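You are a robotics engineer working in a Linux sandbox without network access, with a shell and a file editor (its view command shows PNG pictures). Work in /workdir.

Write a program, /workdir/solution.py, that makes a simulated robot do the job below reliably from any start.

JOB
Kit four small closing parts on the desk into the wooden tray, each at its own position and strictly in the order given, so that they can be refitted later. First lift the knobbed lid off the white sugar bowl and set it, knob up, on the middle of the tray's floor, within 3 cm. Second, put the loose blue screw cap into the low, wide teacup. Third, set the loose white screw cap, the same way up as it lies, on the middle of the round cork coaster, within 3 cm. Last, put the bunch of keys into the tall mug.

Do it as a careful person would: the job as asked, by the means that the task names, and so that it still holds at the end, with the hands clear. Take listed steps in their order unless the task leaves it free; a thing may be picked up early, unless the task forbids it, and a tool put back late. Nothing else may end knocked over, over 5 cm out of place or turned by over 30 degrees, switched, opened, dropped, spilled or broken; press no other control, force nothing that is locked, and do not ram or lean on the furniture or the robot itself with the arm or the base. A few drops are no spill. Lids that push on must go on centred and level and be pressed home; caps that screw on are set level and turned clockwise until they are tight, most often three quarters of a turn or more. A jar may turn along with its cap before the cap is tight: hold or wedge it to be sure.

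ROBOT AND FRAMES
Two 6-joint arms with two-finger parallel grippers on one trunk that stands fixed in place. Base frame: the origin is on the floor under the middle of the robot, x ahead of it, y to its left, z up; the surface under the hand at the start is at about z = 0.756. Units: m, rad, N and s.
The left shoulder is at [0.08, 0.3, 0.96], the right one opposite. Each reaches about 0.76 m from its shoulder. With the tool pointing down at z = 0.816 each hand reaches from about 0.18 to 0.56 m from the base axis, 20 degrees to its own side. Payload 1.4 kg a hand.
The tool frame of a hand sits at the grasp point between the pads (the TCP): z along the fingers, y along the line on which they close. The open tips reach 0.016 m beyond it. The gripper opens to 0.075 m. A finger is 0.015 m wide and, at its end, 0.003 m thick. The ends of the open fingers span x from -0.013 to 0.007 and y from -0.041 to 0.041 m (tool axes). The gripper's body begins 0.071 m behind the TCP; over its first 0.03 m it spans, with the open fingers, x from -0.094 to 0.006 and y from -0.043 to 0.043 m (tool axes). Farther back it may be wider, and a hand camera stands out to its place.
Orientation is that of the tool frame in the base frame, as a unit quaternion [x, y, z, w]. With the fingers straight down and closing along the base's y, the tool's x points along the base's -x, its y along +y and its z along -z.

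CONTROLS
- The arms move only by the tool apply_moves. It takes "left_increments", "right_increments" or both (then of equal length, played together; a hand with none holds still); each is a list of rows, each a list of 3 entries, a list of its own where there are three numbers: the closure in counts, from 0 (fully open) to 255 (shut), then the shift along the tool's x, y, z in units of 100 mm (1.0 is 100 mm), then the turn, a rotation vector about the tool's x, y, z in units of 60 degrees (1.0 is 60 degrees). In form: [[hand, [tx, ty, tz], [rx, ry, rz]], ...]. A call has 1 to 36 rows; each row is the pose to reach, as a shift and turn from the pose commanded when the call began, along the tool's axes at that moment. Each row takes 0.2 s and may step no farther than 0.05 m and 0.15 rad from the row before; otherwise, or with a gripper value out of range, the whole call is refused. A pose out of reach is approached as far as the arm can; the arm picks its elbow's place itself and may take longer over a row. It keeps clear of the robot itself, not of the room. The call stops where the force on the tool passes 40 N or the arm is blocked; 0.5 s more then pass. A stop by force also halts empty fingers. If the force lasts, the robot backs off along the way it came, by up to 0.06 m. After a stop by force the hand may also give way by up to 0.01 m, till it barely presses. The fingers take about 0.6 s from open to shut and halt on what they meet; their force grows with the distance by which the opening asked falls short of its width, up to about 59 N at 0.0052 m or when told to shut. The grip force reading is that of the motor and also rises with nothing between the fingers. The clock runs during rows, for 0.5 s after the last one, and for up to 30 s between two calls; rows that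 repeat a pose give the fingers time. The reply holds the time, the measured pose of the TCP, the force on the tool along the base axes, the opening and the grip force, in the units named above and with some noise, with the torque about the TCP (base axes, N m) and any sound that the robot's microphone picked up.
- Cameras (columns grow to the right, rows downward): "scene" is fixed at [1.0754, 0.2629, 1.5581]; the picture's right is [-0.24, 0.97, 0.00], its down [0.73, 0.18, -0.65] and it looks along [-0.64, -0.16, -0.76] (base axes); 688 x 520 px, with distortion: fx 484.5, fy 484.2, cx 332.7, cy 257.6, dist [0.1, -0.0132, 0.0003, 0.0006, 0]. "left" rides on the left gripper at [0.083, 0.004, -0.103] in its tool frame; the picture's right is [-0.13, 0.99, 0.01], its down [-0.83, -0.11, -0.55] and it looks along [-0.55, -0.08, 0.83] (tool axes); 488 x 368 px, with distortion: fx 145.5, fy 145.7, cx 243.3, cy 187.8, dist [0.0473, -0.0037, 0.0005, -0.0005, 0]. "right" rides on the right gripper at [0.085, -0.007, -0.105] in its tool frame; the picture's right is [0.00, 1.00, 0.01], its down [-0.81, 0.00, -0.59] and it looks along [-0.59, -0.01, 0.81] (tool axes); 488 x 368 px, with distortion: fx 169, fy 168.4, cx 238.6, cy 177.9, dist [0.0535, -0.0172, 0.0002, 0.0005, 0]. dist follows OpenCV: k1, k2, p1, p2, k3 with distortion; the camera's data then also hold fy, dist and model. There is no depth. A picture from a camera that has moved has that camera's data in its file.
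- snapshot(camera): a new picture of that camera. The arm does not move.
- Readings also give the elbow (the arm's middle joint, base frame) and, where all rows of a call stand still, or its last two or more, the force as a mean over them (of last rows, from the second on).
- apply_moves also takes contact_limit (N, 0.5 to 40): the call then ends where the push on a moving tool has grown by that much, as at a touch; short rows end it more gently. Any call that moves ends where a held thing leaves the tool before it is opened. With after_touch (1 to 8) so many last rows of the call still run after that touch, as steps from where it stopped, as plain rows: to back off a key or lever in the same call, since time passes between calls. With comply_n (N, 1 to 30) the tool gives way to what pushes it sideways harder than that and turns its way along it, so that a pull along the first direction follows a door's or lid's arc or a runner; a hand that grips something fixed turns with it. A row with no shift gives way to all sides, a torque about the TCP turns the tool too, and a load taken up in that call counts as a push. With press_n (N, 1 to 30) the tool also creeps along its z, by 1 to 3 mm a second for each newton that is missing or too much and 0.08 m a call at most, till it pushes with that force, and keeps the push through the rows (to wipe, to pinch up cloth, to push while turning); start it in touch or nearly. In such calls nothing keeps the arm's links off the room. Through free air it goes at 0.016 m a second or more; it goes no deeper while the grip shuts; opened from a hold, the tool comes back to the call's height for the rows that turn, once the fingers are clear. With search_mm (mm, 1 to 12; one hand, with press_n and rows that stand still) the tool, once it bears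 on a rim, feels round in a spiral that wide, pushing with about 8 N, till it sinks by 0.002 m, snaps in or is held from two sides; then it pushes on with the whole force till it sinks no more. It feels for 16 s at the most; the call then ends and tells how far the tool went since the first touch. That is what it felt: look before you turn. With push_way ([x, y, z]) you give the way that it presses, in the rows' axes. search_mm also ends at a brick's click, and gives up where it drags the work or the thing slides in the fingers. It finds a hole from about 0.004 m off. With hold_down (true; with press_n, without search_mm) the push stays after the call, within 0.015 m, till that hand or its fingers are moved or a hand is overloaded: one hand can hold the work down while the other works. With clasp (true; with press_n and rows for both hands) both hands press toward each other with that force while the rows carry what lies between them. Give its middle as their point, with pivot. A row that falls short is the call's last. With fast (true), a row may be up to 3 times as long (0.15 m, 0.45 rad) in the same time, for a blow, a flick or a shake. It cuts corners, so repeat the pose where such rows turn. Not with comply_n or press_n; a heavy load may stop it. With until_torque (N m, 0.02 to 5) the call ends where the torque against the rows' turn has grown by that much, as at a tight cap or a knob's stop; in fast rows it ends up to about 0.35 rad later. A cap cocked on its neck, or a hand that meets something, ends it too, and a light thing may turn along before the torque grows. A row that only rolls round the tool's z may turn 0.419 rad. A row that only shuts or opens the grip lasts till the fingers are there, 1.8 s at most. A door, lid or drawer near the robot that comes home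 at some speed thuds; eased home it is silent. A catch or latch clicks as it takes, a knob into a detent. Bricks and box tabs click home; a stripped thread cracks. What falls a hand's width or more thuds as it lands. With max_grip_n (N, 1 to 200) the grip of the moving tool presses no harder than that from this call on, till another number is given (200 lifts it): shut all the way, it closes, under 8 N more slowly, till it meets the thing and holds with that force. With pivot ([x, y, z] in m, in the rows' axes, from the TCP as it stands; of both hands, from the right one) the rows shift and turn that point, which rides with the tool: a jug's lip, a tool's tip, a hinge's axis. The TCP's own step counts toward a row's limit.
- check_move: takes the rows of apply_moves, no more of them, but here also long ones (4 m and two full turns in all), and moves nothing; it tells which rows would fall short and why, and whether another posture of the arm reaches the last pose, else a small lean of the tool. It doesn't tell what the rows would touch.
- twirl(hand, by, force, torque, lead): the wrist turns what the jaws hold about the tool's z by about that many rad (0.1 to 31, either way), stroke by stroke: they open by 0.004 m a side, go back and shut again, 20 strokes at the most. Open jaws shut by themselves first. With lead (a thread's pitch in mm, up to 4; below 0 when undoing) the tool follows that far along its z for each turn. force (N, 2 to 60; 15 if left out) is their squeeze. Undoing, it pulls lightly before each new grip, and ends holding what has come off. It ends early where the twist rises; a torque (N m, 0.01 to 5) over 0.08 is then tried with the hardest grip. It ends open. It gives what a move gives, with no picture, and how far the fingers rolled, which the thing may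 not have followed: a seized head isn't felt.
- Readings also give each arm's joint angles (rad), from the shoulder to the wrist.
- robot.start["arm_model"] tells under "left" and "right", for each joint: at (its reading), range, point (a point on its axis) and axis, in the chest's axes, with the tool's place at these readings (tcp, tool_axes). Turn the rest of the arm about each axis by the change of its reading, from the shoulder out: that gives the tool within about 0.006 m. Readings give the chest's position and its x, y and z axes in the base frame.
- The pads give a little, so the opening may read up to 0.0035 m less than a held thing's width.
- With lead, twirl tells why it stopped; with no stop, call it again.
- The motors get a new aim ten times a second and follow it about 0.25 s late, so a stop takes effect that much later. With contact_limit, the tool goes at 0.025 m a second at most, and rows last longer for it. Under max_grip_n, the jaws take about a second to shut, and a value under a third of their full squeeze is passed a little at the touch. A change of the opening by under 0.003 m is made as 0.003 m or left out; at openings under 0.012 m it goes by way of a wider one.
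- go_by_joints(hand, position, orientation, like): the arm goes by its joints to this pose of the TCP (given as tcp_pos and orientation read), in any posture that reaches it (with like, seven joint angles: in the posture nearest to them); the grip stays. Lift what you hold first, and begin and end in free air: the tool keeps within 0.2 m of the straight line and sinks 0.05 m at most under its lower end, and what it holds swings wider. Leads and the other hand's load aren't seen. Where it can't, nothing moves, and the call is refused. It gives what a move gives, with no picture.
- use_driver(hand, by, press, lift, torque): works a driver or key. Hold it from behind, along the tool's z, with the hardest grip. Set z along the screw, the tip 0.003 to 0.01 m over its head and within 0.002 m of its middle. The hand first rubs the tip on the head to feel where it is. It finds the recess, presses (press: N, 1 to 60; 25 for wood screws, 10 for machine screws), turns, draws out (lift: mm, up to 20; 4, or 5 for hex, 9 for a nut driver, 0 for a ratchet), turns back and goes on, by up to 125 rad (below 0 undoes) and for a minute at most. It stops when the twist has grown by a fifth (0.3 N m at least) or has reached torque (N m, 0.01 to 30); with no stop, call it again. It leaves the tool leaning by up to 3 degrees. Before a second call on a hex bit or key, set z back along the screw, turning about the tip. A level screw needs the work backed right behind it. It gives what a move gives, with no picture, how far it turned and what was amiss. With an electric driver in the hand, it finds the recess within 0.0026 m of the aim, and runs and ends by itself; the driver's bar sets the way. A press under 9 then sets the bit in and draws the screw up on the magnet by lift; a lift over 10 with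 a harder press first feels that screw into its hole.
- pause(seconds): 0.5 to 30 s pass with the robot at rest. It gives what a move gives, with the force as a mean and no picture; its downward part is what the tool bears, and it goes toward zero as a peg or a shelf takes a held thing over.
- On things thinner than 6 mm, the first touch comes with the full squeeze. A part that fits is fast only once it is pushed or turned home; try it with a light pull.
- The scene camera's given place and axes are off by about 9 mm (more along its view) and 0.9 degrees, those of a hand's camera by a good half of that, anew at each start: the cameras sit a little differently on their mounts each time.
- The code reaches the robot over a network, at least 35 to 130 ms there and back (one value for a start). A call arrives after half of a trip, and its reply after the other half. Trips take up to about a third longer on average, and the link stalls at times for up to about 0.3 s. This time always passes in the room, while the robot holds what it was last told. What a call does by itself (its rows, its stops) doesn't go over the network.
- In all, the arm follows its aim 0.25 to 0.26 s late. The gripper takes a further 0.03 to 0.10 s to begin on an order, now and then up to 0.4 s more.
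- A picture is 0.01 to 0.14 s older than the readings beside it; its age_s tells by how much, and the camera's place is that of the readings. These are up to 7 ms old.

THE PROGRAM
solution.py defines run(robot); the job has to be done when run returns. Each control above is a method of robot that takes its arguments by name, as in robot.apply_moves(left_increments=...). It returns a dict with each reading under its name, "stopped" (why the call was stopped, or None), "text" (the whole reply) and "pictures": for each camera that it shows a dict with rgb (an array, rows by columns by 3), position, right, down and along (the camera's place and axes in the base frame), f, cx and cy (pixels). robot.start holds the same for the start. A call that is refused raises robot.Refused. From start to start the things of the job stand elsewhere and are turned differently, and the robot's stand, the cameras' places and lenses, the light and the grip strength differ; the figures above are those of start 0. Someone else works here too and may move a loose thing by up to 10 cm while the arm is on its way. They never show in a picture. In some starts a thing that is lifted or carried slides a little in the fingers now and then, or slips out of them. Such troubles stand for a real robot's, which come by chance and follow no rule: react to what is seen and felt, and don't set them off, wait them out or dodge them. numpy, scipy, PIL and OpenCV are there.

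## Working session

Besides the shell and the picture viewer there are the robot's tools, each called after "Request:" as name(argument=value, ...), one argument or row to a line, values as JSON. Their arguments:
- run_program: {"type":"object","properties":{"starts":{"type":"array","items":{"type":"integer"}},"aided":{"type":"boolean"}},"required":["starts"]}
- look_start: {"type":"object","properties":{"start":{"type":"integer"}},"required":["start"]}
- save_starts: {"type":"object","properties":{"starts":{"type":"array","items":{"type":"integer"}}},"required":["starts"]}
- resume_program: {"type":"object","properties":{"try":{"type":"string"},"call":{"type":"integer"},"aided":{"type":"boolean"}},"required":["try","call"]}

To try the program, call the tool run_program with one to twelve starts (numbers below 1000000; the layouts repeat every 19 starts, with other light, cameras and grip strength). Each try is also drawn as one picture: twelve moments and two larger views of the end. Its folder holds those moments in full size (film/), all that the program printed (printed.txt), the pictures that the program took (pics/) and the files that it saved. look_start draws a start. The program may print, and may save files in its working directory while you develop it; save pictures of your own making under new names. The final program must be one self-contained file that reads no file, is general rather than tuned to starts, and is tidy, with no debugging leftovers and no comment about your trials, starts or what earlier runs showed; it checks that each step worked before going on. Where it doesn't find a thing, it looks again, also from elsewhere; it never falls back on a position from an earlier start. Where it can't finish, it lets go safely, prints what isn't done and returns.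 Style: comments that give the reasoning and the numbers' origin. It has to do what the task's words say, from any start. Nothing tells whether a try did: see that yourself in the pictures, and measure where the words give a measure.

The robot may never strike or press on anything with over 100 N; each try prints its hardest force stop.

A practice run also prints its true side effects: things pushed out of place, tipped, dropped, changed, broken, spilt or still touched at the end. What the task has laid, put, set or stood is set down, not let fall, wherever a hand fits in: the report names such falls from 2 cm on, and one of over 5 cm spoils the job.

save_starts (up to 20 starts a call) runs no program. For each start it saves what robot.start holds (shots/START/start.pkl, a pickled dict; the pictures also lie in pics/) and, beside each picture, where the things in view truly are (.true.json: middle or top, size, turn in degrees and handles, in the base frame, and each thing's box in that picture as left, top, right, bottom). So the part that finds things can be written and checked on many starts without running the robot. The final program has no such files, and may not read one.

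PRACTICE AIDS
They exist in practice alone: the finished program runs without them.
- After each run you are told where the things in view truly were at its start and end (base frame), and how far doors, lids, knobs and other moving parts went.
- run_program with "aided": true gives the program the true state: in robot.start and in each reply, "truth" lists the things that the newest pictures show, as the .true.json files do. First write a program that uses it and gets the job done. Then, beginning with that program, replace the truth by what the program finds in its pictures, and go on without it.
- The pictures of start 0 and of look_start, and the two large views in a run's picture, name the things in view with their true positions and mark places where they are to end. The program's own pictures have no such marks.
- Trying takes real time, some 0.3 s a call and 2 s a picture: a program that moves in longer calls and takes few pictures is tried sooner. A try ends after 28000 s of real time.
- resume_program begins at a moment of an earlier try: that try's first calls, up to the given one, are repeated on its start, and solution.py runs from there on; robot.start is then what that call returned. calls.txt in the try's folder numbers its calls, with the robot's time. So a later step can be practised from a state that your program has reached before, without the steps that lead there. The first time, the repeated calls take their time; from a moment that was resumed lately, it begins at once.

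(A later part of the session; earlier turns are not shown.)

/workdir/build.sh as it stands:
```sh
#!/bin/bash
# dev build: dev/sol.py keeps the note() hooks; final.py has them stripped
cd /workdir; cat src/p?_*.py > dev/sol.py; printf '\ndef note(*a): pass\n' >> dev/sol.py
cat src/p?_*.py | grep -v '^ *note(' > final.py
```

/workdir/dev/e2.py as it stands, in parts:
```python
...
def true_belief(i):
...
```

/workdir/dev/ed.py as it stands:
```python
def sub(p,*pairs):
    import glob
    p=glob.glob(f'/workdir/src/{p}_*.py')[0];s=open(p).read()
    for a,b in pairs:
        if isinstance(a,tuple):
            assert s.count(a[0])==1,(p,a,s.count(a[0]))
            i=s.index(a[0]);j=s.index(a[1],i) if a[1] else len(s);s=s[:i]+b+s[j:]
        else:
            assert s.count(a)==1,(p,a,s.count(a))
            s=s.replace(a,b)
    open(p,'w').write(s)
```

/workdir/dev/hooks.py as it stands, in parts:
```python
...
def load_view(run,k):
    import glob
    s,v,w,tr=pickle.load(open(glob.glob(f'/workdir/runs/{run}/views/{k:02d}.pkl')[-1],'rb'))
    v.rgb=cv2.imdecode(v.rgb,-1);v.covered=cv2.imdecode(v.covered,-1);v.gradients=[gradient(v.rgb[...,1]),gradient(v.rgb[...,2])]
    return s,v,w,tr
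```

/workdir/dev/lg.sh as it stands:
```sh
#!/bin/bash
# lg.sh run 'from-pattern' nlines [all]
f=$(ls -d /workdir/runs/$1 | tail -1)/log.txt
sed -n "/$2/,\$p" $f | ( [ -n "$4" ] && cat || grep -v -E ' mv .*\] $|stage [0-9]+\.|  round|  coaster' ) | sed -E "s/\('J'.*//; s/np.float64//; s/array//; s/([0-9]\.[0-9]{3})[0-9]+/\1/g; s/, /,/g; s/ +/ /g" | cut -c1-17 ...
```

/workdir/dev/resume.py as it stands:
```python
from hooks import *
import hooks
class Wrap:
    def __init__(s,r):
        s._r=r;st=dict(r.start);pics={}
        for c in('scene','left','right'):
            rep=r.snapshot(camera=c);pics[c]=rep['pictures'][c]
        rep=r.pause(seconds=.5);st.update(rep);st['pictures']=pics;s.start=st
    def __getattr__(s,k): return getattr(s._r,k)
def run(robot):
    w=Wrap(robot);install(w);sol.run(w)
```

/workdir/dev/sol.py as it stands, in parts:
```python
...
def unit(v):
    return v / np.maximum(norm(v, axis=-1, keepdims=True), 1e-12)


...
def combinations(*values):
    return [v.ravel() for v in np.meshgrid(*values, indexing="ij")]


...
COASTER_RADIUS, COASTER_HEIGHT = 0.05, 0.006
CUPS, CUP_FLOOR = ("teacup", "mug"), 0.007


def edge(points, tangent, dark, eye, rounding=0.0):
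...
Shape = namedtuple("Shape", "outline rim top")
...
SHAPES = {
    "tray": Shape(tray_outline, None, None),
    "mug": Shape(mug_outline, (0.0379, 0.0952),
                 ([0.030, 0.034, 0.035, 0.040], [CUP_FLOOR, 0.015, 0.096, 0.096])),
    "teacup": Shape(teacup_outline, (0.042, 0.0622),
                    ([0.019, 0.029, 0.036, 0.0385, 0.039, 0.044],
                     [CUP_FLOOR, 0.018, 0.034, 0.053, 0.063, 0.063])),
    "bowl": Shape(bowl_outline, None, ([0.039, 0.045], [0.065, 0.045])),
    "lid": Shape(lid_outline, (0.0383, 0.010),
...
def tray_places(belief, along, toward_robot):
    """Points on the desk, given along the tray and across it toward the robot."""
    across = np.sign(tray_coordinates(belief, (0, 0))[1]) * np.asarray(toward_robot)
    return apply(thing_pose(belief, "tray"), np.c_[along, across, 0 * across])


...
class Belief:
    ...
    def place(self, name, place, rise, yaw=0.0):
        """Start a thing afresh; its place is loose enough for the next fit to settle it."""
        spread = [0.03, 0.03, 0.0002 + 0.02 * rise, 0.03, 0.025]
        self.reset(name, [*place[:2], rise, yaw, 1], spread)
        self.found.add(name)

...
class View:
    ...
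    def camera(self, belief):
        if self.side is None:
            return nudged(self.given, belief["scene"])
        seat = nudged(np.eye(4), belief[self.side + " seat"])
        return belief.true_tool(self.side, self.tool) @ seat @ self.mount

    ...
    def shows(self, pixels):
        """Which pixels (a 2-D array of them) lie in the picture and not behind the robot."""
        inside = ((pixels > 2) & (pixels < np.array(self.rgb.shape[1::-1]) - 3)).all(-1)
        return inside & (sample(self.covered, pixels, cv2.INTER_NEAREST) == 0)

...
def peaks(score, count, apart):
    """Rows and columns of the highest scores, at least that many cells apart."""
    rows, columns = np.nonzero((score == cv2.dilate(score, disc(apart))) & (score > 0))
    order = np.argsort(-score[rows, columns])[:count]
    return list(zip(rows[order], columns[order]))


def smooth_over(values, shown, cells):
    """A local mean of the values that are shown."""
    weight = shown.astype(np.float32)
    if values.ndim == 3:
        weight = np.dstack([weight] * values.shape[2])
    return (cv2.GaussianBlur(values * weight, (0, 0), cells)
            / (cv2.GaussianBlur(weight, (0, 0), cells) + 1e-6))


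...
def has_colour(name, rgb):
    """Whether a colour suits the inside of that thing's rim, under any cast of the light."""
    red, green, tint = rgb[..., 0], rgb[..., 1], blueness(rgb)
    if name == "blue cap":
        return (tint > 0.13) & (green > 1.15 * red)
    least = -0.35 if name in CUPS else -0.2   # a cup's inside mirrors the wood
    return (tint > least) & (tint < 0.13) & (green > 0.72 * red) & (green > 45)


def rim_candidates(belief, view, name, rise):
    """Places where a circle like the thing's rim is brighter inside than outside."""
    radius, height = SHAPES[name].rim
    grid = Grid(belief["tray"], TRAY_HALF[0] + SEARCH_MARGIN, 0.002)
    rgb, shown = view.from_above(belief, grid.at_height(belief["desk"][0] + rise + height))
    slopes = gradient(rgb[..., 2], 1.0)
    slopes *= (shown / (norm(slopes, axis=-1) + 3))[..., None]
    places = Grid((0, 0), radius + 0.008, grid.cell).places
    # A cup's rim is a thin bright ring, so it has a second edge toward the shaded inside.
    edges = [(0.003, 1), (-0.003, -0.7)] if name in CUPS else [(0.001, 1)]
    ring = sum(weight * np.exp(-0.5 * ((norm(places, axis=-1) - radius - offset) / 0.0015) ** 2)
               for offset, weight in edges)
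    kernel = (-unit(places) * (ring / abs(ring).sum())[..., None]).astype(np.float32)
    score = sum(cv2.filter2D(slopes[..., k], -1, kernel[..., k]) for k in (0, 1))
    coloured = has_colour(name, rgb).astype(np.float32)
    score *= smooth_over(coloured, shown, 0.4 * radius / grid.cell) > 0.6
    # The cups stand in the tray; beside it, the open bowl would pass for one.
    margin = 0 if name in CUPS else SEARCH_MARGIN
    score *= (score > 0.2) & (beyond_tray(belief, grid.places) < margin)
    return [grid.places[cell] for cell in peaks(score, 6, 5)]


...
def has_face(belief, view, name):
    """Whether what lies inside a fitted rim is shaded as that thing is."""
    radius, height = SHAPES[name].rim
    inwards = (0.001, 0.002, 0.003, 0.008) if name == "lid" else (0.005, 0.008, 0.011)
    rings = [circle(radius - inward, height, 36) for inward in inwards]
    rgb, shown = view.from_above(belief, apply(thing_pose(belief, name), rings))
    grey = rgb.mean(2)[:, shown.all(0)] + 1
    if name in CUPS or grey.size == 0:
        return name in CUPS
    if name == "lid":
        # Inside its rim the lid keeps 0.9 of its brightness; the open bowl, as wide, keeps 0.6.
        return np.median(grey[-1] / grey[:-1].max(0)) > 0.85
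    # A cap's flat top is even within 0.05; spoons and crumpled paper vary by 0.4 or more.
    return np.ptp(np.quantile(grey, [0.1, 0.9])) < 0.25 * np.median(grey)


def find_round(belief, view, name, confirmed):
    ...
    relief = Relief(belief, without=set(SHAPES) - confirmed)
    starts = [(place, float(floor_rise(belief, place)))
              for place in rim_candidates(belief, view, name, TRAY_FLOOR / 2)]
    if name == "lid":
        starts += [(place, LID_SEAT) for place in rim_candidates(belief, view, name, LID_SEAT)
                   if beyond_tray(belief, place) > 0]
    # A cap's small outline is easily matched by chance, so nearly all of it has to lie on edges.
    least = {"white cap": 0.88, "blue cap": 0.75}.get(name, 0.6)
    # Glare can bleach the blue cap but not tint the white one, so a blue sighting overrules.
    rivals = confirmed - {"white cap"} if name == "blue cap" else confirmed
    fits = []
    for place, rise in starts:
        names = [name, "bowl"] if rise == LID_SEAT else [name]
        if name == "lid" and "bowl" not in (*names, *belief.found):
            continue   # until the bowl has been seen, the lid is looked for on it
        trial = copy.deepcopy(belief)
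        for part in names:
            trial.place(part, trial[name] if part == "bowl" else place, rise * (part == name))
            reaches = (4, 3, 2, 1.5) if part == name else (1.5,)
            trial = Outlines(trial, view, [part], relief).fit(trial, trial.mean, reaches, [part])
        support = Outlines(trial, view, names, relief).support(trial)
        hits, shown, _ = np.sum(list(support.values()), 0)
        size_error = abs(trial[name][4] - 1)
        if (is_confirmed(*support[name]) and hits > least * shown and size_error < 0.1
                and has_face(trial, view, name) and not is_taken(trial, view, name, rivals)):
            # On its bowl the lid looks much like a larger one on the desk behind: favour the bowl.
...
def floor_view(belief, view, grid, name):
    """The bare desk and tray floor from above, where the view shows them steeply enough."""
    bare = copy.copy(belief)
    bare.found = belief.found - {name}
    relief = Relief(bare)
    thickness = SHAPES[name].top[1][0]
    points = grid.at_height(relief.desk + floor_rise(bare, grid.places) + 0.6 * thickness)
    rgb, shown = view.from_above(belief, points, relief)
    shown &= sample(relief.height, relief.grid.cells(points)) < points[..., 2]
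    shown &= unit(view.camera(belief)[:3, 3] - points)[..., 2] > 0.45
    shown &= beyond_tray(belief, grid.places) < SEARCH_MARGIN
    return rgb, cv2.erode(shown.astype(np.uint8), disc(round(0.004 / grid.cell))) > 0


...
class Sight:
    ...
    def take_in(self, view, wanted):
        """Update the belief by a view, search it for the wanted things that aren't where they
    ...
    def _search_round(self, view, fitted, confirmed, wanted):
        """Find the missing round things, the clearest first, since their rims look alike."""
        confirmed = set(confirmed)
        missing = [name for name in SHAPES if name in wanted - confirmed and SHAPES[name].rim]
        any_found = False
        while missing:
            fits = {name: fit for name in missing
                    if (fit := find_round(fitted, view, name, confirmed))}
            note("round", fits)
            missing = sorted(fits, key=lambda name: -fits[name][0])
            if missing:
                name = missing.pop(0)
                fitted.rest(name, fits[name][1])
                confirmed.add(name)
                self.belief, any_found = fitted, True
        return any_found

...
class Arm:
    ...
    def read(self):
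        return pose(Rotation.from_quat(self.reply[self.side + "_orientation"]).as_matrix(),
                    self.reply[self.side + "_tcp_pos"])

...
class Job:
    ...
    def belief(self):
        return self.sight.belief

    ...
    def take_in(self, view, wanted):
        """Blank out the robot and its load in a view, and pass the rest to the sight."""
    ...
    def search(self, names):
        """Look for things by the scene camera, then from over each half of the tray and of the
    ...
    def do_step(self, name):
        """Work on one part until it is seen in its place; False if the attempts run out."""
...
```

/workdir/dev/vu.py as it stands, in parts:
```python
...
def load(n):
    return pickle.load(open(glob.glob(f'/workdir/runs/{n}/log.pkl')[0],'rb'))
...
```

```bash
cd /workdir && dev/lg.sh 035_start139 'VIEW 54 ' 45 | cut -c1-200; grep -n 'round' runs/035_start139/log.txt | grep lid | head
```

```text
 372 VIEW 54 scene miss seen mu te tr wh desk [767.3] {} 
 373 VIEW 55 right miss {'lid'} seen desk [767.3] {} 
 375 VIEW 56 scene miss seen li mu te tr wh desk [767.3] {'lid': [604.7,40.8,8.8]} 
 378 GRIP lid ('left',1.09,-6,'lean 40 head -6 at [598.0,41.5,815.3]',37.1) 
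 392 VIEW 57 scene miss seen li te tr wh desk [767.3] {} 
 393 VIEW 58 left miss seen li mu te tr desk [767.8] {} 
 404 stage 0 [-0.5,-1.1,2.8]
 404 DOWN lid lean 40 head -6 at [597.8,43.0,812.6] desk [767.8]
 411 RELEASE lid (0.27,'lean 40 head -5 at [598.2,42.0,811.6]',45.0)
 413 VIEW 59 scene miss seen te tr wh desk [767.8] {} 
 414 VIEW 60 left miss seen mu te tr desk [768.2] {} 
 414 RELEASE lid (0.27,'lean 40 head -5 at [598.0,41.9,811.9]',45.0)
 428 stage 0 [-0.8,1.1,-1.1]
 428 DOWN lid lean 40 head -6 at [598.8,40.8,812.0] desk [768.2]
 430 DOWN lid lean 40 head -6 at [598.3,41.9,811.4] desk [768.2]
 438 keys 0.613 [([ 0.430,-0.088]),(2.862)]
 438 VIEW 61 scene miss {'bowl','blue cap'} seen co ke li mu te tr wh desk [768.2] 
 438 off lid 0.002
 440 keys 0.622 [([ 0.430,-0.088]),(2.862)]
 440 VIEW 62 scene miss {'bowl','blue cap'} seen co ke li mu te tr wh desk [768.2] 
 446 VIEW 63 right miss {'blue cap'} seen li tr wh desk [768.2] {} 
 449 VIEW 64 right miss {'blue cap'} seen li te tr desk [768.2] {} 
 457 VIEW 65 left miss {'blue cap'} seen mu tr wh desk [768.2] {} 
 461 VIEW 66 left miss {'blue cap'} seen bo li mu tr wh desk [768.2] {} 
 469 VIEW 67 right miss {'blue cap'} seen li mu te tr desk [768.3] {} 
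 470 VIEW 68 scene miss seen li mu te tr desk [768.3] {'teacup': [681.0,-78.0,8.2]} 
 470 off blue cap 0
 475 keys 0.604 [([ 0.430,-0.088]),(2.862)]
 475 VIEW 69 scene miss {'bowl'} seen co ke li mu te tr wh desk [768.3] 
 475 off white cap 0.011
 477 keys 0.617 [([ 0.430,-0.088]),(2.862)]
 477 VIEW 70 scene miss {'bowl'} seen co ke li mu te tr wh desk [768.3] 
 477 off keys 0.307
 492 GRIP keys ('right',3.05,180,'lean 0 head -16 at [403.8,-81.6,783.3]',19.0) STOP lean 0 head 90 at [333.1,-24.2,782.5]
 510 VIEW 71 scene miss seen li mu te tr wh desk [768.3] {} 
 511 keys 0.361 [([ 0.431,-0.088]),(2.897)]
 515 keys 0.361 [([ 0.431,-0.087 ]),(2.897)]
 515 VIEW 72 right miss {'keys'} seen tr wh desk [767.9] {} 
 521 keys 0.403 [([ 0.430,-0.087]),(2.827)]
 521 VIEW 73 scene miss seen ke li mu te tr wh desk [767.9] {'keys': [430.3,-87.7,0.0]} 
 535 stage 0 [0.8,0.8,0.3]
 535 DOWN keys lean 1 head -18 at [403.2,-80.5,782.5] desk [767.9]
 549 mv r 17 t621.4 at [334.4,-13.7,821.2] lag [6.1,-15.2,10.3,2.2,0.7,5.3] gap 0.007 F [-1.3,-2.0,-1.6] {'heard': 'thud'}
 561 stage 0 [0.1,0.4,-1.3]
 561 DOWN keys lean 0 head 90 at [333.0,-24.5,782.9] desk [767.9]
191: 351   round {'lid': (0.49, [763.3, -370.9, 58.0])}
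199: 375   round {'lid': (0.79, [604.7, 40.8, 8.8])}
```

```bash
cd /workdir && cat src/p3*
```

```text
# -------------------------------------------------------------------------------------- seeing

EDGE_BIAS_PX = 0.2   # blur makes the bright side of an edge look this much wider
HAND_PLAY = [0.003] * 3 + [0.001] * 3   # what the arm's error model leaves, anew at each pose


class Belief:
    """Named blocks of numbers with one joint Gaussian uncertainty."""

    def __init__(self):
        self.mean, self.cov, self.slots = np.zeros(0), np.zeros((0, 0)), {}
        self.found = set()
        self.reset("desk", [0.758], [0.012])   # given: about 0.756, and 1 cm more or less
        self.reset("scene", np.zeros(6), [0.012] * 3 + [0.009] * 3)
        for side in SIDES:
            # The readings' few degrees of error sit mostly in the three wrist joints. Then come a
            # turn and a shift of the whole arm, and what is left of the camera's seat.
            self.reset(side + " joints", np.zeros(6), np.radians([0.5, 0.5, 0.5, 2.2, 2.2, 2.2]))
            self.reset(side + " arm", np.zeros(6), [0.006] * 3 + [0.006] * 3)
            self.reset(side + " seat", np.zeros(6), [0.005] * 3 + [0.0004] * 3)
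            self.reset(side + " play", np.zeros(6), HAND_PLAY)

    def __getitem__(self, name):
        return self.mean[self.slots[name]]

    def reset(self, name, value, spread):
        if name not in self.slots:
            self.slots[name] = len(self.mean) + np.arange(len(value))
            self.mean = np.pad(self.mean, (0, len(value)))
            self.cov = np.pad(self.cov, (0, len(value)))
        slots = self.slots[name]
        self.mean[slots] = value
        self.cov[slots, :] = self.cov[:, slots] = 0
        self.loosen(name, spread)

    def loosen(self, name, spread):
        self.cov[self.slots[name], self.slots[name]] += np.square(spread)

    def place(self, name, place, rise, yaw=0.0):
        """Start a thing afresh; its place is loose enough for the next fit to settle it."""
        spread = [0.03, 0.03, 0.0002 + 0.02 * rise, 0.03, 0.025]
        self.reset(name, [*place[:2], rise, yaw, 1], spread)
        self.found.add(name)

    def rest(self, name, place, yaw=0.0):
        """Start a thing afresh on what lies under a place (x, y, rough height over the desk)."""
        if name == "lid" and place[2] > LID_SEAT / 2:
            self.place("lid", place, LID_SEAT)
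            self.place("bowl", place, 0)
        else:
            self.place(name, place, float(floor_rise(self, place)), yaw)

    def with_mean(self, mean):
        other = copy.copy(self)
        other.mean = mean
        return other

    def true_tool(self, side, read):
        """Where the tool truly is when it reads as that pose."""
        joints = solve_arm(side, read)[0]
        bent = tool_pose(side, joints + sag(joints) + self[side + " joints"])
        error = difference(bent, tool_pose(side, joints))
        return nudged(read, error + self[side + " arm"] + self[side + " play"])

    def read_tool(self, side, true):
        """What the tool has to read in order to be truly at that pose."""
        read = true
        for _ in range(2):
            read = nudged(read, difference(true, self.true_tool(side, read)))
        return read


def gradient(image, blur=0.7):
    image = cv2.GaussianBlur(image.astype(np.float32), (0, 0), blur)
    return np.dstack([cv2.Sobel(image, -1, 1, 0), cv2.Sobel(image, -1, 0, 1)]) / 8


class View:
    """One picture with its lens. A hand's picture also has its side, read tool pose and mount."""

    def __init__(self, picture):
        self.rgb = np.ascontiguousarray(picture["rgb"], np.uint8)
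        axes = np.array([picture["right"], picture["down"], picture["along"]], float).T
        self.given = pose(rotation(rotation_vector(axes)), picture["position"])
        self.focal = np.array([picture["f"], picture.get("fy", picture["f"])])
        self.centre = np.array([picture["cx"], picture["cy"]])
        self.distortion = picture.get("dist", np.zeros(5))
        self.side = self.tool = self.mount = None
        self.covered = np.zeros(self.rgb.shape[:2], np.uint8)   # by the robot itself
        # Wood stands out from the desk in green; china and both caps from either in blue.
        self.gradients = [gradient(self.rgb[..., 1]), gradient(self.rgb[..., 2])]

    def blocks(self):
        """The blocks of the belief on which this camera's pose depends."""
        if self.side is None:
            return ["scene"]
        return [f"{self.side} {part}" for part in ("joints", "arm", "seat", "play")]

    def camera(self, belief):
        if self.side is None:
            return nudged(self.given, belief["scene"])
        seat = nudged(np.eye(4), belief[self.side + " seat"])
        return belief.true_tool(self.side, self.tool) @ seat @ self.mount

    def project(self, camera, points):
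        local = (points - camera[:3, 3]) @ camera[:3, :3]
        x, y = np.moveaxis(local[..., :2] / np.maximum(local[..., 2:], 0.002), -1, 0)
        k1, k2, p1, p2, k3 = self.distortion
        r2 = np.minimum(x * x + y * y, 4)   # the lens model holds only as far as the picture goes
        radial = 1 + r2 * (k1 + r2 * (k2 + r2 * k3))
        skew = np.clip(2 * (p1 * y + p2 * x), -0.01, 0.01)
        return np.stack([x * (radial + skew) + p2 * r2,
                         y * (radial + skew) + p1 * r2], -1) * self.focal + self.centre

    def shows(self, pixels):
        """Which pixels (a 2-D array of them) lie in the picture and not behind the robot."""
        inside = ((pixels > 2) & (pixels < np.array(self.rgb.shape[1::-1]) - 3)).all(-1)
        return inside & (sample(self.covered, pixels, cv2.INTER_NEAREST) == 0)

    def cover(self, camera, corners):
        points = fill(corners, 0.05)
        points = points[unit(points - camera[:3, 3]) @ camera[:3, 2] > 0.15]
        if len(points) > 2:
            hull = cv2.convexHull(self.project(camera, points).astype(np.int32))
            cv2.fillConvexPoly(self.covered, hull, 1)
            cv2.polylines(self.covered, [hull], True, 1, 7)

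    def edge_normals(self, camera, points, dark):
        """Pixels of outline points, and the picture's directions across to their darker sides."""
        pixels = self.project(camera, points)
        along = np.cross(dark, unit(points - camera[:3, 3]))
        along = unit(self.project(camera, points + 1e-4 * along) - pixels)
        return pixels, np.c_[-along[:, 1], along[:, 0]]

    def from_above(self, belief, points, relief=None):
        """The picture's colours at a grid of points, and which of them it really shows."""
        camera = self.camera(belief)
        pixels = self.project(camera, points)
        shown = self.shows(pixels)
        if relief is not None:
            shown &= ~relief.hides(points, camera[:3, 3])
        return sample(self.rgb, pixels), shown


def nearest_edges(slopes, pixels, normals, reach):
    """Along each normal: the offset (px) of the likeliest fall in brightness, and its weight."""
    steps = np.arange(-int(5 * reach + 2), int(5 * reach + 2) + 1) * 0.5
    fall = -(sample(slopes, pixels[:, None] + normals[:, None] * steps[:, None])
             * normals[:, None]).sum(-1)
    fall = cv2.GaussianBlur(fall, (5, 1), 1.0)
    before, here, after = fall[:, :-2], fall[:, 1:-1], fall[:, 2:]
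    peaks = here * ((here > before) & (here >= after) & (here > 2))   # grain stays under 2 a pixel
    best = np.arange(len(pixels)), (peaks * np.exp(-0.5 * (steps[1:-1] / reach) ** 2)).argmax(1)
    between = 0.25 * (before - after)[best] / np.minimum((before - 2 * here + after)[best], -1e-6)
    return steps[1:-1][best[1]] + np.clip(between, -0.5, 0.5), np.clip(peaks[best] / 10, 0, 1)


def robust_step(jacobian, offsets, weights, reach, information, strayed):
    """A Gauss-Newton step with Cauchy weights, under a prior from which the fit has strayed."""
    step = np.zeros(len(strayed))
    for _ in range(4):
        weight = weights / (1 + ((offsets - jacobian @ step) / (0.4 * reach)) ** 2)
        total = information + jacobian.T @ (jacobian * weight[:, None])
        step = np.linalg.solve(total, jacobian.T @ (weight * offsets) - information @ strayed)
    return step, total


class Outlines:
    """The outline points of some things that a view should show, and their fit to its edges."""

    def __init__(self, belief, view, names, relief):
        self.view, self.names = view, list(names)
        self.blocks = self.names + view.blocks() + ["desk"]
        eye = view.camera(belief)[:3, 3]
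        points, dark, self.totals = [], [], []
        for name in self.names:
            frame = thing_pose(belief, name)
            edges = SHAPES[name].outline(apply(inv(frame), eye))
            own, across = (np.vstack(part) for part in zip(*edges))
            free = ~relief.hides(apply(frame, own)[None], eye, name)[0] if len(own) else []
            points.append(own[free])
            dark.append(across[free])
            self.totals.append(len(own))
        self.owner = np.repeat(np.arange(len(points)), [len(p) for p in points])
        self.channel = np.array([name != "tray" for name in self.names], int)[self.owner]
        self.points, self.dark = points, dark

    def _placed(self, belief):
        frames = [thing_pose(belief, name) for name in self.names]
        return (np.vstack([apply(f, p) for f, p in zip(frames, self.points)]),
                np.vstack([d @ f[:3, :3].T for f, d in zip(frames, self.dark)]))

    def match(self, belief, reach):
        """Normals, offsets to the edges found and their weights, and which points are in view."""
        pixels, normals = self.view.edge_normals(self.view.camera(belief), *self._placed(belief))
        offsets, weights, shown = np.zeros((3, len(pixels)))
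        for channel in np.unique(self.channel):
            use = self.channel == channel
            shown[use] = self.view.shows(pixels[None, use])[0]
            offsets[use], weights[use] = nearest_edges(self.view.gradients[channel], pixels[use],
                                                       normals[use], reach)
        return normals, offsets - EDGE_BIAS_PX, weights * shown, shown > 0

    def support(self, belief):
        """For each thing: points on an edge, points in view, and points in all."""
        _, offsets, weights, shown = self.match(belief, 1.5)
        hits = np.minimum(2 * weights, 1) * np.exp(-(offsets / 1.2) ** 2)
        return {name: (hits[self.owner == k].sum(), shown[self.owner == k].sum(), self.totals[k])
                for k, name in enumerate(self.names)}

    def jacobian(self, belief, blocks):
        """How the points' pixels move with each number in these blocks of the belief."""
        camera, points = self.view.camera(belief), self._placed(belief)[0]
        pixels = self.view.project(camera, points)
        result = np.zeros(pixels.shape + belief.mean.shape)
        for name in blocks:
            for slot in belief.slots[name]:
                other = belief.with_mean(belief.mean + 1e-6 * (np.arange(len(belief.mean)) == slot))
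                if name in (*SHAPES, "desk"):
                    moved = self.view.project(camera, self._placed(other)[0])
                else:
                    moved = self.view.project(self.view.camera(other), points)
                result[..., slot] = (moved - pixels) / 1e-6
        return result

    def fit(self, prior, mean, reaches, blocks=None):
        """The prior belief updated by the edges near the outlines, starting the search at mean.

        With blocks, only those are fitted and all else is taken as it stands.
        """
        free = np.concatenate([prior.slots[name] for name in blocks or prior.slots])
        information = inv(prior.cov[np.ix_(free, free)])
        belief = copy.deepcopy(prior.with_mean(mean))
        moves = self.jacobian(belief, blocks or self.blocks)[..., free]
        for reach in reaches:
            normals, offsets, weights, _ = self.match(belief, reach)
            step, total = robust_step(np.einsum("na,nad->nd", normals, moves), offsets, weights,
                                      reach, information, (belief.mean - prior.mean)[free])
            belief.mean[free] += step
        if blocks is None:
            belief.cov = inv(total)
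            belief.cov = (belief.cov + belief.cov.T) / 2
        return belief

    def guesses(self, belief):
        """Means from which to start a fit: the belief's own and, if that may be many pixels off,
        the best of a random search along the six ways in which the picture is least certain."""
        pixels, normals = self.view.edge_normals(self.view.camera(belief), *self._placed(belief))
        use = self.view.shows(pixels[None])[0]
        root = np.linalg.cholesky(belief.cov)
        moves = self.jacobian(belief, self.blocks)[use] @ root
        if use.sum() < 20 or np.sqrt((moves ** 2).sum((1, 2)).mean()) < 3:
            return [belief.mean]
        ways = np.linalg.svd(moves.reshape(-1, len(root)), full_matrices=False)[2][:6]
        moves = (moves @ ways.T).reshape(-1, 6).astype(np.float32)
        sector = np.round(np.arctan2(normals[use, 1], normals[use, 0]) * 6 / np.pi) % 12
        group = (12 * self.channel[use] + sector).astype(int)
        random = np.random.default_rng(0)
        best = np.zeros((1, 6))
        for spread, slack, keep in ((1.2, 6, 60), (0.4, 3, 30), (0.15, 2, 10), (0.06, 1, 2)):
            draws = best[random.integers(len(best), size=4000)]
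            draws = draws + spread * random.standard_normal(draws.shape)
            tried = pixels[use] + (draws @ moves.T).reshape(len(draws), -1, 2)
            score = -0.5 * (draws ** 2).sum(1)
            for g in np.unique(group):
                nearness = self._edge_map(g // 12, g % 12 * np.pi / 6, slack)
                score += sample(nearness, tried[:, group == g], cv2.INTER_NEAREST).sum(1)
            best = draws[np.argsort(-score)[:keep]]
        return [belief.mean] + list(belief.mean + best @ ways @ root.T)

    def _edge_map(self, channel, angle, slack):
        """Near 1 within slack pixels of an edge that gets darker in that direction."""
        slopes = self.view.gradients[channel]
        fall = -(slopes @ np.array([np.cos(angle), np.sin(angle)], np.float32))
        aside = abs(slopes @ np.array([-np.sin(angle), np.cos(angle)], np.float32))
        strength = np.clip((fall - 1.5 * aside - 1.5) / 6, 0, 1) * (self.view.covered == 0)
        return cv2.GaussianBlur(cv2.dilate(strength, disc(slack)), (0, 0), 0.7 * slack)


def is_confirmed(hits, shown, total):
    """Whether enough of an outline is in view, and half of that lies on edges."""
    return shown >= 0.4 * total and hits >= max(0.5 * shown, 5)


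def register(belief, view):
    """The belief updated by a view and the things that it confirms; None if nothing fits."""
    names = [name for name in SHAPES if name in belief.found and SHAPES[name].outline]
    outlines = Outlines(belief, view, names, Relief(belief))
    if len(outlines.owner) < 20:
        return None
    fits = [outlines.fit(belief, mean, (4, 3, 2, 1.5)) for mean in outlines.guesses(belief)]
    rough = max(fits, key=lambda fit: sum(hits for hits, _, _ in outlines.support(fit).values()))
    # A thing that is no longer where it was must not pull the fit toward stray edges.
    support = {name: count for name, count in outlines.support(rough).items()
               if count[0] > 0.35 * count[1]}
    if sum(hits for hits, _, _ in support.values()) < 20:
        return None
    outlines = Outlines(rough, view, support, Relief(rough))
    result = outlines.fit(belief, rough.mean, (1.5, 1.2))
    support = outlines.support(result)
    return result, {name for name in support if name == "tray" or is_confirmed(*support[name])}


def fit_mount(views, mount):
    """A hand camera's true pose in tool axes, from the open fingers' outline; None if unclear.

    In the mean of several views the fingers stay sharp while the room behind them blurs.
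    """
    view = views[0]
    grey = np.mean([v.rgb.mean(2) for v in views], 0)
    points, dark = (np.vstack(part) for part in zip(*finger_outline(FULL_GAP, mount[:3, 3])))
    spread = np.array([0.006] * 3 + [0.006] * 3)   # given: a good half of 0.9 degrees and 9 mm
    shifts = np.column_stack(combinations(*[np.arange(-14, 15) * 0.0015] * 3))
    normals = view.edge_normals(mount, points, dark)[1]
    tried = view.project(mount, points - shifts[:, None])
    fall = -(sample(gradient(grey, 1.5), tried) * normals).sum(-1)
    change = np.r_[0, 0, 0, shifts[np.clip(fall, -2, 5).sum(1).argmax()]]
    slopes = 2 * gradient(grey)   # the fingers are dim, and the mean has little grain
    for reach in (3, 2, 1.5, 1, 1):
        pixels, normals = view.edge_normals(nudged(mount, change), points, dark)
        offsets, weights = nearest_edges(slopes, pixels, normals, reach)
        moves = [(view.project(nudged(mount, change + 1e-6 * way), points) - pixels) / 1e-6
                 for way in np.eye(6)]
        change += robust_step((np.array(moves) * normals).sum(-1).T, offsets - EDGE_BIAS_PX,
                              4 * weights, reach, np.diag(spread ** -2.0), change)[0]
    on_edge = (weights > 0) & (abs(offsets - EDGE_BIAS_PX) < 0.8)
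    return nudged(mount, change) if on_edge.mean() > 0.7 else None
```

```bash
cd /workdir && ls runs/034_start136 && for f in runs/0[12]*/printed.txt runs/03*/printed.txt; do grep -h Setback $f | sort | uniq -c | sed "s|^|$(dirname $f | cut -d/ -f2) |" | cut -c1-130; done; cat dev/score.py
```

```text
calls.txt
film
film.png
log.txt
pics
printed.txt
solution.py
views
012_start7       5 Setback: no hand can take the keys to the mug.
013_start39       1 Setback: the right arm was stopped: stopped in row 7 (right hand): the held thing left the tool; the commanded
013_start44       5 Setback: the fingers missed the lid.
013_start48       1 Setback: the right arm was stopped: stopped in row 7 (right hand): the held thing left the tool; the commanded
013_start49       1 Setback: the right arm was stopped: stopped in row 7 (right hand): the held thing left the tool; the commanded
013_start51       1 Setback: the white cap met something on the way down.
017_start101       1 Setback: the fingers missed the keys.
017_start101       1 Setback: the right arm was stopped: stopped in row 7 (right hand): the held thing left the tool; the commande
017_start105       1 Setback: the fingers missed the keys.
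017_start106       1 Setback: the right arm was stopped: stopped in row 6 (right hand): the held thing left the tool; the commande
021_start114       9 Setback: the tray isn't in sight.
021_start115       1 Setback: the right arm was stopped: stopped in row 7 (right hand): the held thing left the tool; the commande
021_start116       7 Setback: no hand can take the lid to the tray.
021_start116       1 Setback: the tray is out of the right hand's reach.
029_start88       8 Setback: the mug didn't stay in place.
030_start88       1 Setback: the coaster can't be found.
031_start131       5 Setback: the keys went out of sight.
031_start136       9 Setback: the keys can't be found.
031_start139       8 Setback: no hand can take the keys to the mug.
034_start131       1 Setback: the left arm was stopped: stopped in row 7 (left hand): the held thing left the tool; the commanded 
034_start136       1 Setback: the fingers missed the keys.
035_start139       7 Setback: the lid can't be found.
# one line per run: setbacks, relays, offsets
import sys,glob,re
for d in sorted(glob.glob(f'/workdir/runs/{sys.argv[1]}_*')):
    L=open(d+'/log.txt').read()
    print(d[-9:],'relay',L.count('STOP'),'thud',L.count('thud'),'off',[round(float(x)*1000) for x in re.findall(r' off [a-z ]+ ([0-9.]+)',L) if float(x)<0.05],'maxF',max(round(sum(float(v)**2 for v in f.split(','))**.5) for f in re.findall(r' F \[(.*?)\]',L)),'rel',re.findall(r'RELEASE (\w)\w* ?\w* \(([0-9.]+)',L)[1::2],L.splitlines()[-1][:5])
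```

```bash
cd /workdir && grep -ho "'lid': ([0-9.]*, \[[^]]*\]" runs/02*/log.txt runs/03[0-4]*/log.txt | sed -E "s/'lid': \(([0-9.]+), \[.*, ([0-9.]+)\]/\1 \2/" | sort | uniq -c | head -20; cat dev/e13.py; grep -n 'VIEW 5[23] ' runs/035_start139/log.txt | cut -c1-200
```

```text
      5 0.59 58.0
      4 0.69 58.0
      4 0.7 58.0
      4 0.72 58.1
      7 0.74 58.0
      2 0.74 58.1
      3 0.75 57.9
      9 0.75 58.0
      5 0.76 58.0
      3 0.76 58.1
      4 0.78 58.0
# scene perception on all saved starts; prints only the doubtful ones. args: part nparts [gain r,g,b]
import os
from e1 import *
cv2.setNumThreads(1)
gain=np.array(eval(sys.argv[3])) if len(sys.argv)>3 else 1
ids=sorted(map(int,os.listdir('/workdir/shots')))[int(sys.argv[1])::int(sys.argv[2])];S={}
for i in ids:
    d=pickle.load(open(f'/workdir/shots/{i}/start.pkl','rb'));tr=json.load(open(f'/workdir/shots/{i}/pics/000_scene.true.json'))['things']
    N=[];sol.note=lambda *a:N.append(a);p=d['pictures']['scene'];p['rgb']=np.clip(p['rgb']*gain,0,255)
    import types
    job=Job(types.SimpleNamespace(start=d));v=View(p);seen=job.take_in(v,set(SHAPES));b=job.belief
    if 'tray' not in seen: print(i,'NO TRAY');continue
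    T=truth(tr);miss=[]
    for n in set(SHAPES)-seen-{'bowl'}:
        if 'cap' in n:
            c=[t for t in T.get('cap',[]) if (tray_coordinates(b,t)[0]*tray_coordinates(b,T['teacup'][0])[0]>0)==(n=='blue cap')]
        else: c=T.get(n,[])
        if c and v.shows(v.project(v.given,circle(.025,.01,12)+c[0][:3])[None]).all(): miss.append(n)
    e=errors(b,tr);sc={a[0]:round(float(a[1]),2) for a in N if a[0] in('tray','coaster','keys') and a[0] in seen|set(miss)}
    for k,x in sc.items(): S.setdefault(k,[]).append(x)
    bad={k:x for k,x in e.items() if abs(x)>7}
    if miss or bad: print(i,f'L{i%19}',miss,bad,sc,flush=True)
print({k:sorted(x)[:5] for k,x in S.items()})
188: 346 VIEW 52 left miss {'lid'} seen mu tr wh  desk [767.2] {} ('J', [-0.2, -0.7, 0.1, -0.5, 0.3, -2.0], 'play', [0.6, 0.1, 1.5, -0.0, 0.2, -0.3])
192: 351 VIEW 53 left miss  seen bo li mu tr wh  desk [767.2] {'lid': [763.8, -370.6, 58.0]} ('J', [-0.2, -0.7, 0.1, -0.5, 0.3, -2.0], 'play', [-1.5, 0.2, 0.1, 0.4, 0.4, 0.6])
```

```bash
cd /workdir/dev && cat > e28.py <<'EOF'
from e2 import *
for i in range(19):
    b,arms=true_belief(i);d=pickle.load(open(f'/workdir/shots/{i}/start.pkl','rb'));eye=np.array(d['pictures']['scene']['position'])
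    P=tray_places(b,*combinations((-.3,.3),(-.2,.3)))+.09*Z
    print(i,eye.round(2),unit(eye-P)[:,2].min().round(2),end=' | ')
EOF
python3 e28.py; grep -n "from_above" ../src/*.py; python3 - <<'EOF'
import json
for t in json.load(open('/workdir/shots/0/pics/000_scene.true.json'))['things']:
    if 'sugar' in str(t): print(t)
EOF
```

```text
0 [1.1 0.3 1.6] 0.6 | 1 [ 1.  -0.2  1.6] 0.69 | 2 [ 0.8 -0.5  1.6] 0.62 | 3 [ 1.2 -0.5  1.8] 0.62 | 4 [1.1 0.3 1.5] 0.54 | 5 [1.1 0.5 1.4] 0.49 | 6 [ 0.7 -0.5  1.6] 0.64 | 7 [1.1 0.3 1.6] 0.6 | 8 [0.9 0.4 1.6] 0.62 | 9 [1.  0.1 1.6] 0.66 | 10 [ 1.  -0.   1.6] 0.65 | 11 [ 0.8 -0.4  1.6] 0.66 | 12 [0.4 0.7 1.8] 0.67 | 13 [0.9 0.6 1.5] 0.52 | 14 [1.2 0.3 1.5] 0.52 | 15 [ 1.  -0.   1.6] 0.68 | 16 [1.  0.4 1.5] 0.6 | 17 [1.  0.2 1.6] 0.67 | 18 [1.1 0.4 1.4] 0.5 | ../src/p3_seeing.py:135:    def from_above(self, belief, points, relief=None):
../src/p4_finding.py:25:    rgb, shown = view.from_above(belief, grid.at_height(belief["desk"][0] + 0.8 * TRAY_SIDE))
../src/p4_finding.py:66:    rgb, shown = view.from_above(belief, grid.at_height(belief["desk"][0] + rise + height))
../src/p4_finding.py:101:    rgb, shown = view.from_above(belief, apply(thing_pose(belief, name), rings))
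../src/p4_finding.py:153:    rgb, shown = view.from_above(belief, points, relief)
../src/p4_finding.py:263:    rgb, shown = view.from_above(belief, grid.at_height(middle[2]))
{'name': 'sugar bowl lid', 'centre': [0.479, 0.268, 0.832], 'size': [0.078, 0.078, 0.036], 'yaw': 44.0, 'tilt': 0, 'foot_top_z': [0.814, 0.85], 'handles': [[0.479, 0.268, 0.845]], 'box': [390, 274, 432, 308]}
{'name': 'sugar bowl', 'centre': [0.479, 0.268, 0.788], 'size': [0.089, 0.089, 0.065], 'yaw': 150.0, 'tilt': 0, 'foot_top_z': [0.756, 0.821], 'box': [386, 289, 433, 323]}
```

```bash
cd /workdir/dev && cat > ed1.py <<'EOF'
from ed import sub
sub('p2',
('''CUPS, CUP_FLOOR = ("teacup", "mug"), 0.007
''','''CUPS, CUP_FLOOR = ("teacup", "mug"), 0.007
HOLLOW = (*CUPS, "bowl")
'''),
('Shape(bowl_outline, None,','Shape(bowl_outline, (0.0345, 0.064),'))
sub('p3',
('''        shown = self.shows(pixels)
        if relief''','''        # Seen at a flat angle, the picture is stretched so far that shapes match by chance.
        shown = self.shows(pixels) & (unit(camera[:3, 3] - points)[..., 2] > 0.42)
        if relief'''))
sub('p4',
('''    weight = shown.astype(np.float32)
    if values.ndim == 3:
        weight = np.dstack([weight] * values.shape[2])
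''','''    weight = shown.astype(np.float32)
'''),
("least = -0.35 if name in CUPS else -0.2   #","least = -0.35 if name in HOLLOW else -0.2   #"),
("(-0.003, -0.7)] if name in CUPS else","(-0.003, -0.7)] if name in HOLLOW else"),
('''    return [grid.places[cell] for cell in peaks(score, 6, 5)]
''','''    if name == "bowl":   # it was first seen with its lid, and nobody moves a thing by over 0.1
        score *= norm(grid.places - belief["bowl"][:2], axis=-1) < 0.12
    return [grid.places[cell] for cell in peaks(score, 6, 5)]
'''),
('''    if name in CUPS or grey.size == 0:
        return name in CUPS
''','''    if name in HOLLOW or grey.size == 0:
        return name in HOLLOW
'''),
('''    # Glare can bleach the blue cap but not tint the white one, so a blue sighting overrules.
    rivals = confirmed - {"white cap"} if name == "blue cap" else confirmed
''','''    # Glare can bleach the blue cap but not tint the white one, so a blue sighting overrules.
    rivals = confirmed - {"blue cap": {"white cap"}, "lid": {"bowl"}}.get(name, set())
'''),
('trial[name] if part == "bowl" else place, rise','place if part == name else trial[name], rise'),
('''    """The bare desk and tray floor from above, where the view shows them steeply enough."""''','''    """The bare desk and tray floor from above, and where the view shows them."""'''),
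('''    shown &= unit(view.camera(belief)[:3, 3] - points)[..., 2] > 0.45
''',''),
('''        any_found = False
''','''        missing = [name for name in missing if name != "bowl" or name in fitted.found]
        any_found = False
'''),
)
EOF
python3 ed1.py && rm ed1.py && cd .. && ./build.sh && cd dev && cat > e29.py <<'EOF'
# a moved open bowl: is it found again?
import glob,re,sys
from hooks import *
cv2.setNumThreads(1)
rng=np.random.default_rng(0)
if len(sys.argv)>2: SHAPES['bowl']=SHAPES['bowl']._replace(rim=(float(sys.argv[2]),.064))
out=[]
for d in sorted(glob.glob('/workdir/runs/'+sys.argv[1])):
    try:L=open(d+'/log.txt').read()
    except: continue
    m=re.findall(r'VIEW (\d+) scene[^\n]*\n[^\n]* off (?:blue cap|keys) 0\.[1-9]',L)
    if not m: continue
    s,v,w,_=load_view(d.split('/')[-1],int(m[-1]));p=s.belief['bowl'][:2].copy();a=rng.uniform(0,6.3)
    s.belief.mean[s.belief.slots['bowl'][:2]]+=rng.uniform(.03,.1)*np.r_[np.cos(a),np.sin(a)]
    seen=s.take_in(v,{'bowl'});out.append((d[-3:],round(norm(s.belief['bowl'][:2]-p)*1000,1) if 'bowl' in seen else 'MISS'))
print([(a,str(b)) for a,b in out])
EOF
python3 e29.py '0[23]*' & python3 e29.py '0[23]*' 0.0365; wait
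```

```text
[('116', '9.5'), ('008', '1.0'), ('114', '0.9'), ('116', '0.9'), ('t68', '2.1'), ('t72', '0.9'), ('t84', 'MISS'), ('918', '0.8'), ('122', '3.6'), ('123', '2.3'), ('124', '0.6'), ('125', '1.9'), ('126', '0.8'), ('127', '1.1'), ('128', '1.2'), ('131', '0.9'), ('136', '1.1'), ('139', '0.7'), ('139', 'MISS')]
[('116', '0.7'), ('008', '1.0'), ('114', '0.9'), ('116', '0.9'), ('t68', '2.1'), ('t72', '0.9'), ('t84', 'MISS'), ('918', '0.8'), ('122', '3.6'), ('123', '2.3'), ('124', '0.6'), ('125', '1.9'), ('126', '0.8'), ('127', '1.1'), ('128', '1.2'), ('131', '0.9'), ('136', '1.1'), ('139', '0.7'), ('139', 'MISS')]
```

```bash
cd /workdir && sed -i 's/(0.0345, 0.064)/(0.0355, 0.064)/' src/p2_shapes.py && ./build.sh && python3 - <<'EOF'
s=open('/workdir/dev/resume.py').read()
s=s.replace("sol.run(w)","""job=Job(w);job.search({'mug'});job.belief.place('bowl',(.368,-.048),0);job.dropped_in.add('blue cap');job.search({'lid','bowl'})
    print(job.do_step('keys'))""")
open('/workdir/dev/resume.py','w').write(s)
EOF
touch dev/SNAP
```

```text
(no output)
```

Request:
resume_program(
  try="031_start139",
  call=119,
)

```text
start 139: the program ran to its end; ended at 361 s after 116 calls; force stops 0; side effects: none; picture: runs/036_start139/film.png
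truly, at the start (base frame, m): sugar bowl lid middle [0.368, -0.048, 0.84], turned 104.0 degrees; wooden tray middle [0.607, 0.042, 0.795], turned -49.0 degrees; bottle cap middle [0.539, -0.205, 0.771], turned -144.0 degrees; teacup middle [0.676, -0.085, 0.804], turned -139.0 degrees; bottle cap middle [0.31, 0.065, 0.771], turned -134.0 degrees; coaster middle [0.462, 0.101, 0.776], turned -139.0 degrees; bunch of keys middle [0.48, -0.158, 0.767], turned 171.0 degrees; mug middle [0.561, 0.174, 0.821], turned -139.0 degrees; teaspoon middle [0.424, 0.326, 0.771], turned -134.0 degrees; blue cleaning cloth middle [0.327, 0.414, 0.775], its own corners [[0.339, 0.511, 0.767], [0.33, 0.507, 0.773], [0.311, 0.513, 0.774], [0.341, 0.508, 0.782]], 29% lying open; sugar bowl middle [0.368, -0.048, 0.797], turned -139.0 degrees; kettle middle [0.532, 0.552, 0.878], turned 131.0 degrees; kettle lid middle [0.55, 0.531, 0.979], turned to -0.0 degrees (shut 0.0, open 82.0); kettle base middle [0.553, 0.529, 0.776], turned 131.0 degrees; sponge middle [0.17, 0.505, 0.78]; kettle base cord middle [0.687, 0.591, 0.79]
truly, at the end (base frame, m): sugar bowl lid middle [0.607, 0.042, 0.791], turned 146.0 degrees; wooden tray middle [0.607, 0.042, 0.795], turned -49.0 degrees; bottle cap middle [0.689, -0.076, 0.787], turned -151.0 degrees; teacup middle [0.676, -0.085, 0.804], turned -139.0 degrees; bottle cap middle [0.458, 0.101, 0.786], turned -138.0 degrees; coaster middle [0.462, 0.101, 0.776], turned -139.0 degrees; bunch of keys middle [0.575, 0.189, 0.812], turned 19.0 degrees; mug middle [0.561, 0.174, 0.821], turned -139.0 degrees; teaspoon middle [0.424, 0.326, 0.771], turned -134.0 degrees; sugar bowl middle [0.367, -0.047, 0.797], turned -139.0 degrees; kettle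 lid middle [0.55, 0.531, 0.979], turned to -0.0 degrees (shut 0.0, open 82.0); crumpled tissue middle [0.808, -0.152, 0.777]; blue cleaning cloth middle [0.327, 0.414, 0.775], its own corners [[0.339, 0.511, 0.767], [0.33, 0.507, 0.773], [0.311, 0.513, 0.774], [0.341, 0.508, 0.782]], 29% lying open; kettle middle [0.532, 0.552, 0.878], turned 131.0 degrees; kettle base middle [0.553, 0.529, 0.776], turned 131.0 degrees; used glass middle [0.934, -0.1, 0.814], turned -126.0 degrees
truly, parts that move: kettle lid turns from 0 (shut) to 82 (open) degrees: -0 at the start, -0 to -0 on the way, -0 at the end; desk left drawer slides from 0 (shut) to 350 (open) mm: 0 at the start, 0 to 0 on the way, 0 at the end; spray bottle trigger turns from 0 (shut) to 20 (open) degrees: -0 at the start, -0 to -0 on the way, -0 at the end
Setback: the fingers missed the keys.
True
```

```bash
cd /workdir && dev/lg.sh 036_start139 'GRIP keys' 40 | cut -c1-200; ls runs/036_start139/views/*.jpg; python3 - <<'EOF'
import cv2,glob,numpy as np
f=sorted(glob.glob('/workdir/runs/036_start139/views/*.jpg'))[:4]
cv2.imwrite('/workdir/v/ring2.png',np.hstack([cv2.resize(cv2.imread(x)[60:260,150:330],None,fx=2,fy=2,interpolation=cv2.INTER_CUBIC) for x in f]))
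EOF
```

```text
 33 GRIP keys ('right',4.4,180,'lean 10 head -16 at [454.7,-88.3,779.7]',37.0) STOP lean 10 head 105 at [462.5,-126.5,779.7]
 56 MOUNT right [2.4,-3.9,-0.2,4.9,-6.1,-6.2]
 56 VIEW 4 right miss seen bo li mu te tr wh desk [761.6] {} 
 56 VIEW 5 right miss seen li mu te tr desk [765.1] {} 
 56 VIEW 6 right miss seen li te tr desk [765.7] {} 
 62 VIEW 7 scene miss seen bo li mu te tr desk [765.6] {} 
 63 keys 0.408 [([ 0.431,-0.085]),(2.932)]
 63 VIEW 8 right miss seen ke li tr desk [765.8] {'keys': [431.7,-85.4,0.0]} 
 72 stage 0 [0.9,0.2,-3.0]
 72 DOWN keys lean 10 head -12 at [450.1,-88.1,784.9] desk [765.8]
 85 keys 0.625 [([ 0.430,-0.110]),(3.595)]
 85 VIEW 9 scene miss seen bo co ke li mu te tr wh desk [765.8] 
 85 off keys 0.328
 98 GRIP keys ('right',3.09,215,'lean 0 head 61 at [423.2,-142.9,780.8]',19.0) STOP lean 0 head -55 at [439.5,-124.4,780.8]
 112 VIEW 10 scene miss seen li mu te tr wh desk [765.8] {} 
 114 keys 0.559 [([ 0.429,-0.110]),(3.595)]
 114 VIEW 11 right miss seen bo ke te tr desk [765.6] {'keys': [429.7,-110.4,0.0]} 
 123 stage 0 [0.4,0.3,-0.5]
 123 DOWN keys lean 0 head 61 at [421.8,-143.2,781.1] desk [765.6]
 144 stage 0 [0.4,0.1,0.3]
 144 DOWN keys lean 0 head -55 at [439.1,-124.6,779.5] desk [765.6]
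 146 DOWN keys lean 0 head -55 at [439.0,-124.6,779.5] desk [765.6]
 153 keys 0.633 [([ 0.464,-0.146]),(1.675)]
 153 VIEW 12 scene miss seen bo co ke li mu te tr wh desk [765.6] 
 153 off keys 0.348
 157 GRIP keys ('right',1.24,0,'lean 5 head 96 at [462.2,-123.8,781.2]',19.0) 
 164 VIEW 13 scene miss seen li mu te tr wh desk [765.6] {} 
 166 keys 0.681 [([ 0.463,-0.145]),(1.675)]
 166 VIEW 14 right miss seen bo ke li tr desk [765.3] {'keys': [464.0,-145.0,0.0]} 
 174 stage 0 [-0.4,-0.6,-0.5]
 174 DOWN keys lean 5 head 96 at [461.6,-122.2,781.4] desk [765.3]
 179 RELEASE keys (0.73,'lean 72 head 28 at [567.0,183.6,876.1]',70.6)
 187 VIEW 15 scene miss seen bo li mu te tr wh desk [765.3] {} 
 188 VIEW 16 right miss seen mu tr desk [765.4] {} 
 189 RELEASE keys (0.5,'lean 72 head 28 at [565.2,183.1,876.2]',70.5)
 202 stage 0 [0.3,0.2,2.9]
 202 DOWN keys lean 72 head 28 at [564.9,182.8,873.3] desk [765.4]
 204 DOWN keys lean 72 head 28 at [565.8,182.4,873.9] desk [765.4]
 211 VIEW 17 scene miss seen bo li mu te tr wh desk [765.3] {'mug': [571.3,184.8,8.8]} 
 222 MOUNT left [-0.6,-5.1,-1.6,-1.5,1.2,-5.0]
runs/036_start139/views/08_073.jpg
runs/036_start139/views/11_123.jpg
runs/036_start139/views/11_144.jpg
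runs/036_start139/views/11_146.jpg
runs/036_start139/views/14_175.jpg
runs/036_start139/views/16_202.jpg
runs/036_start139/views/16_204.jpg
```

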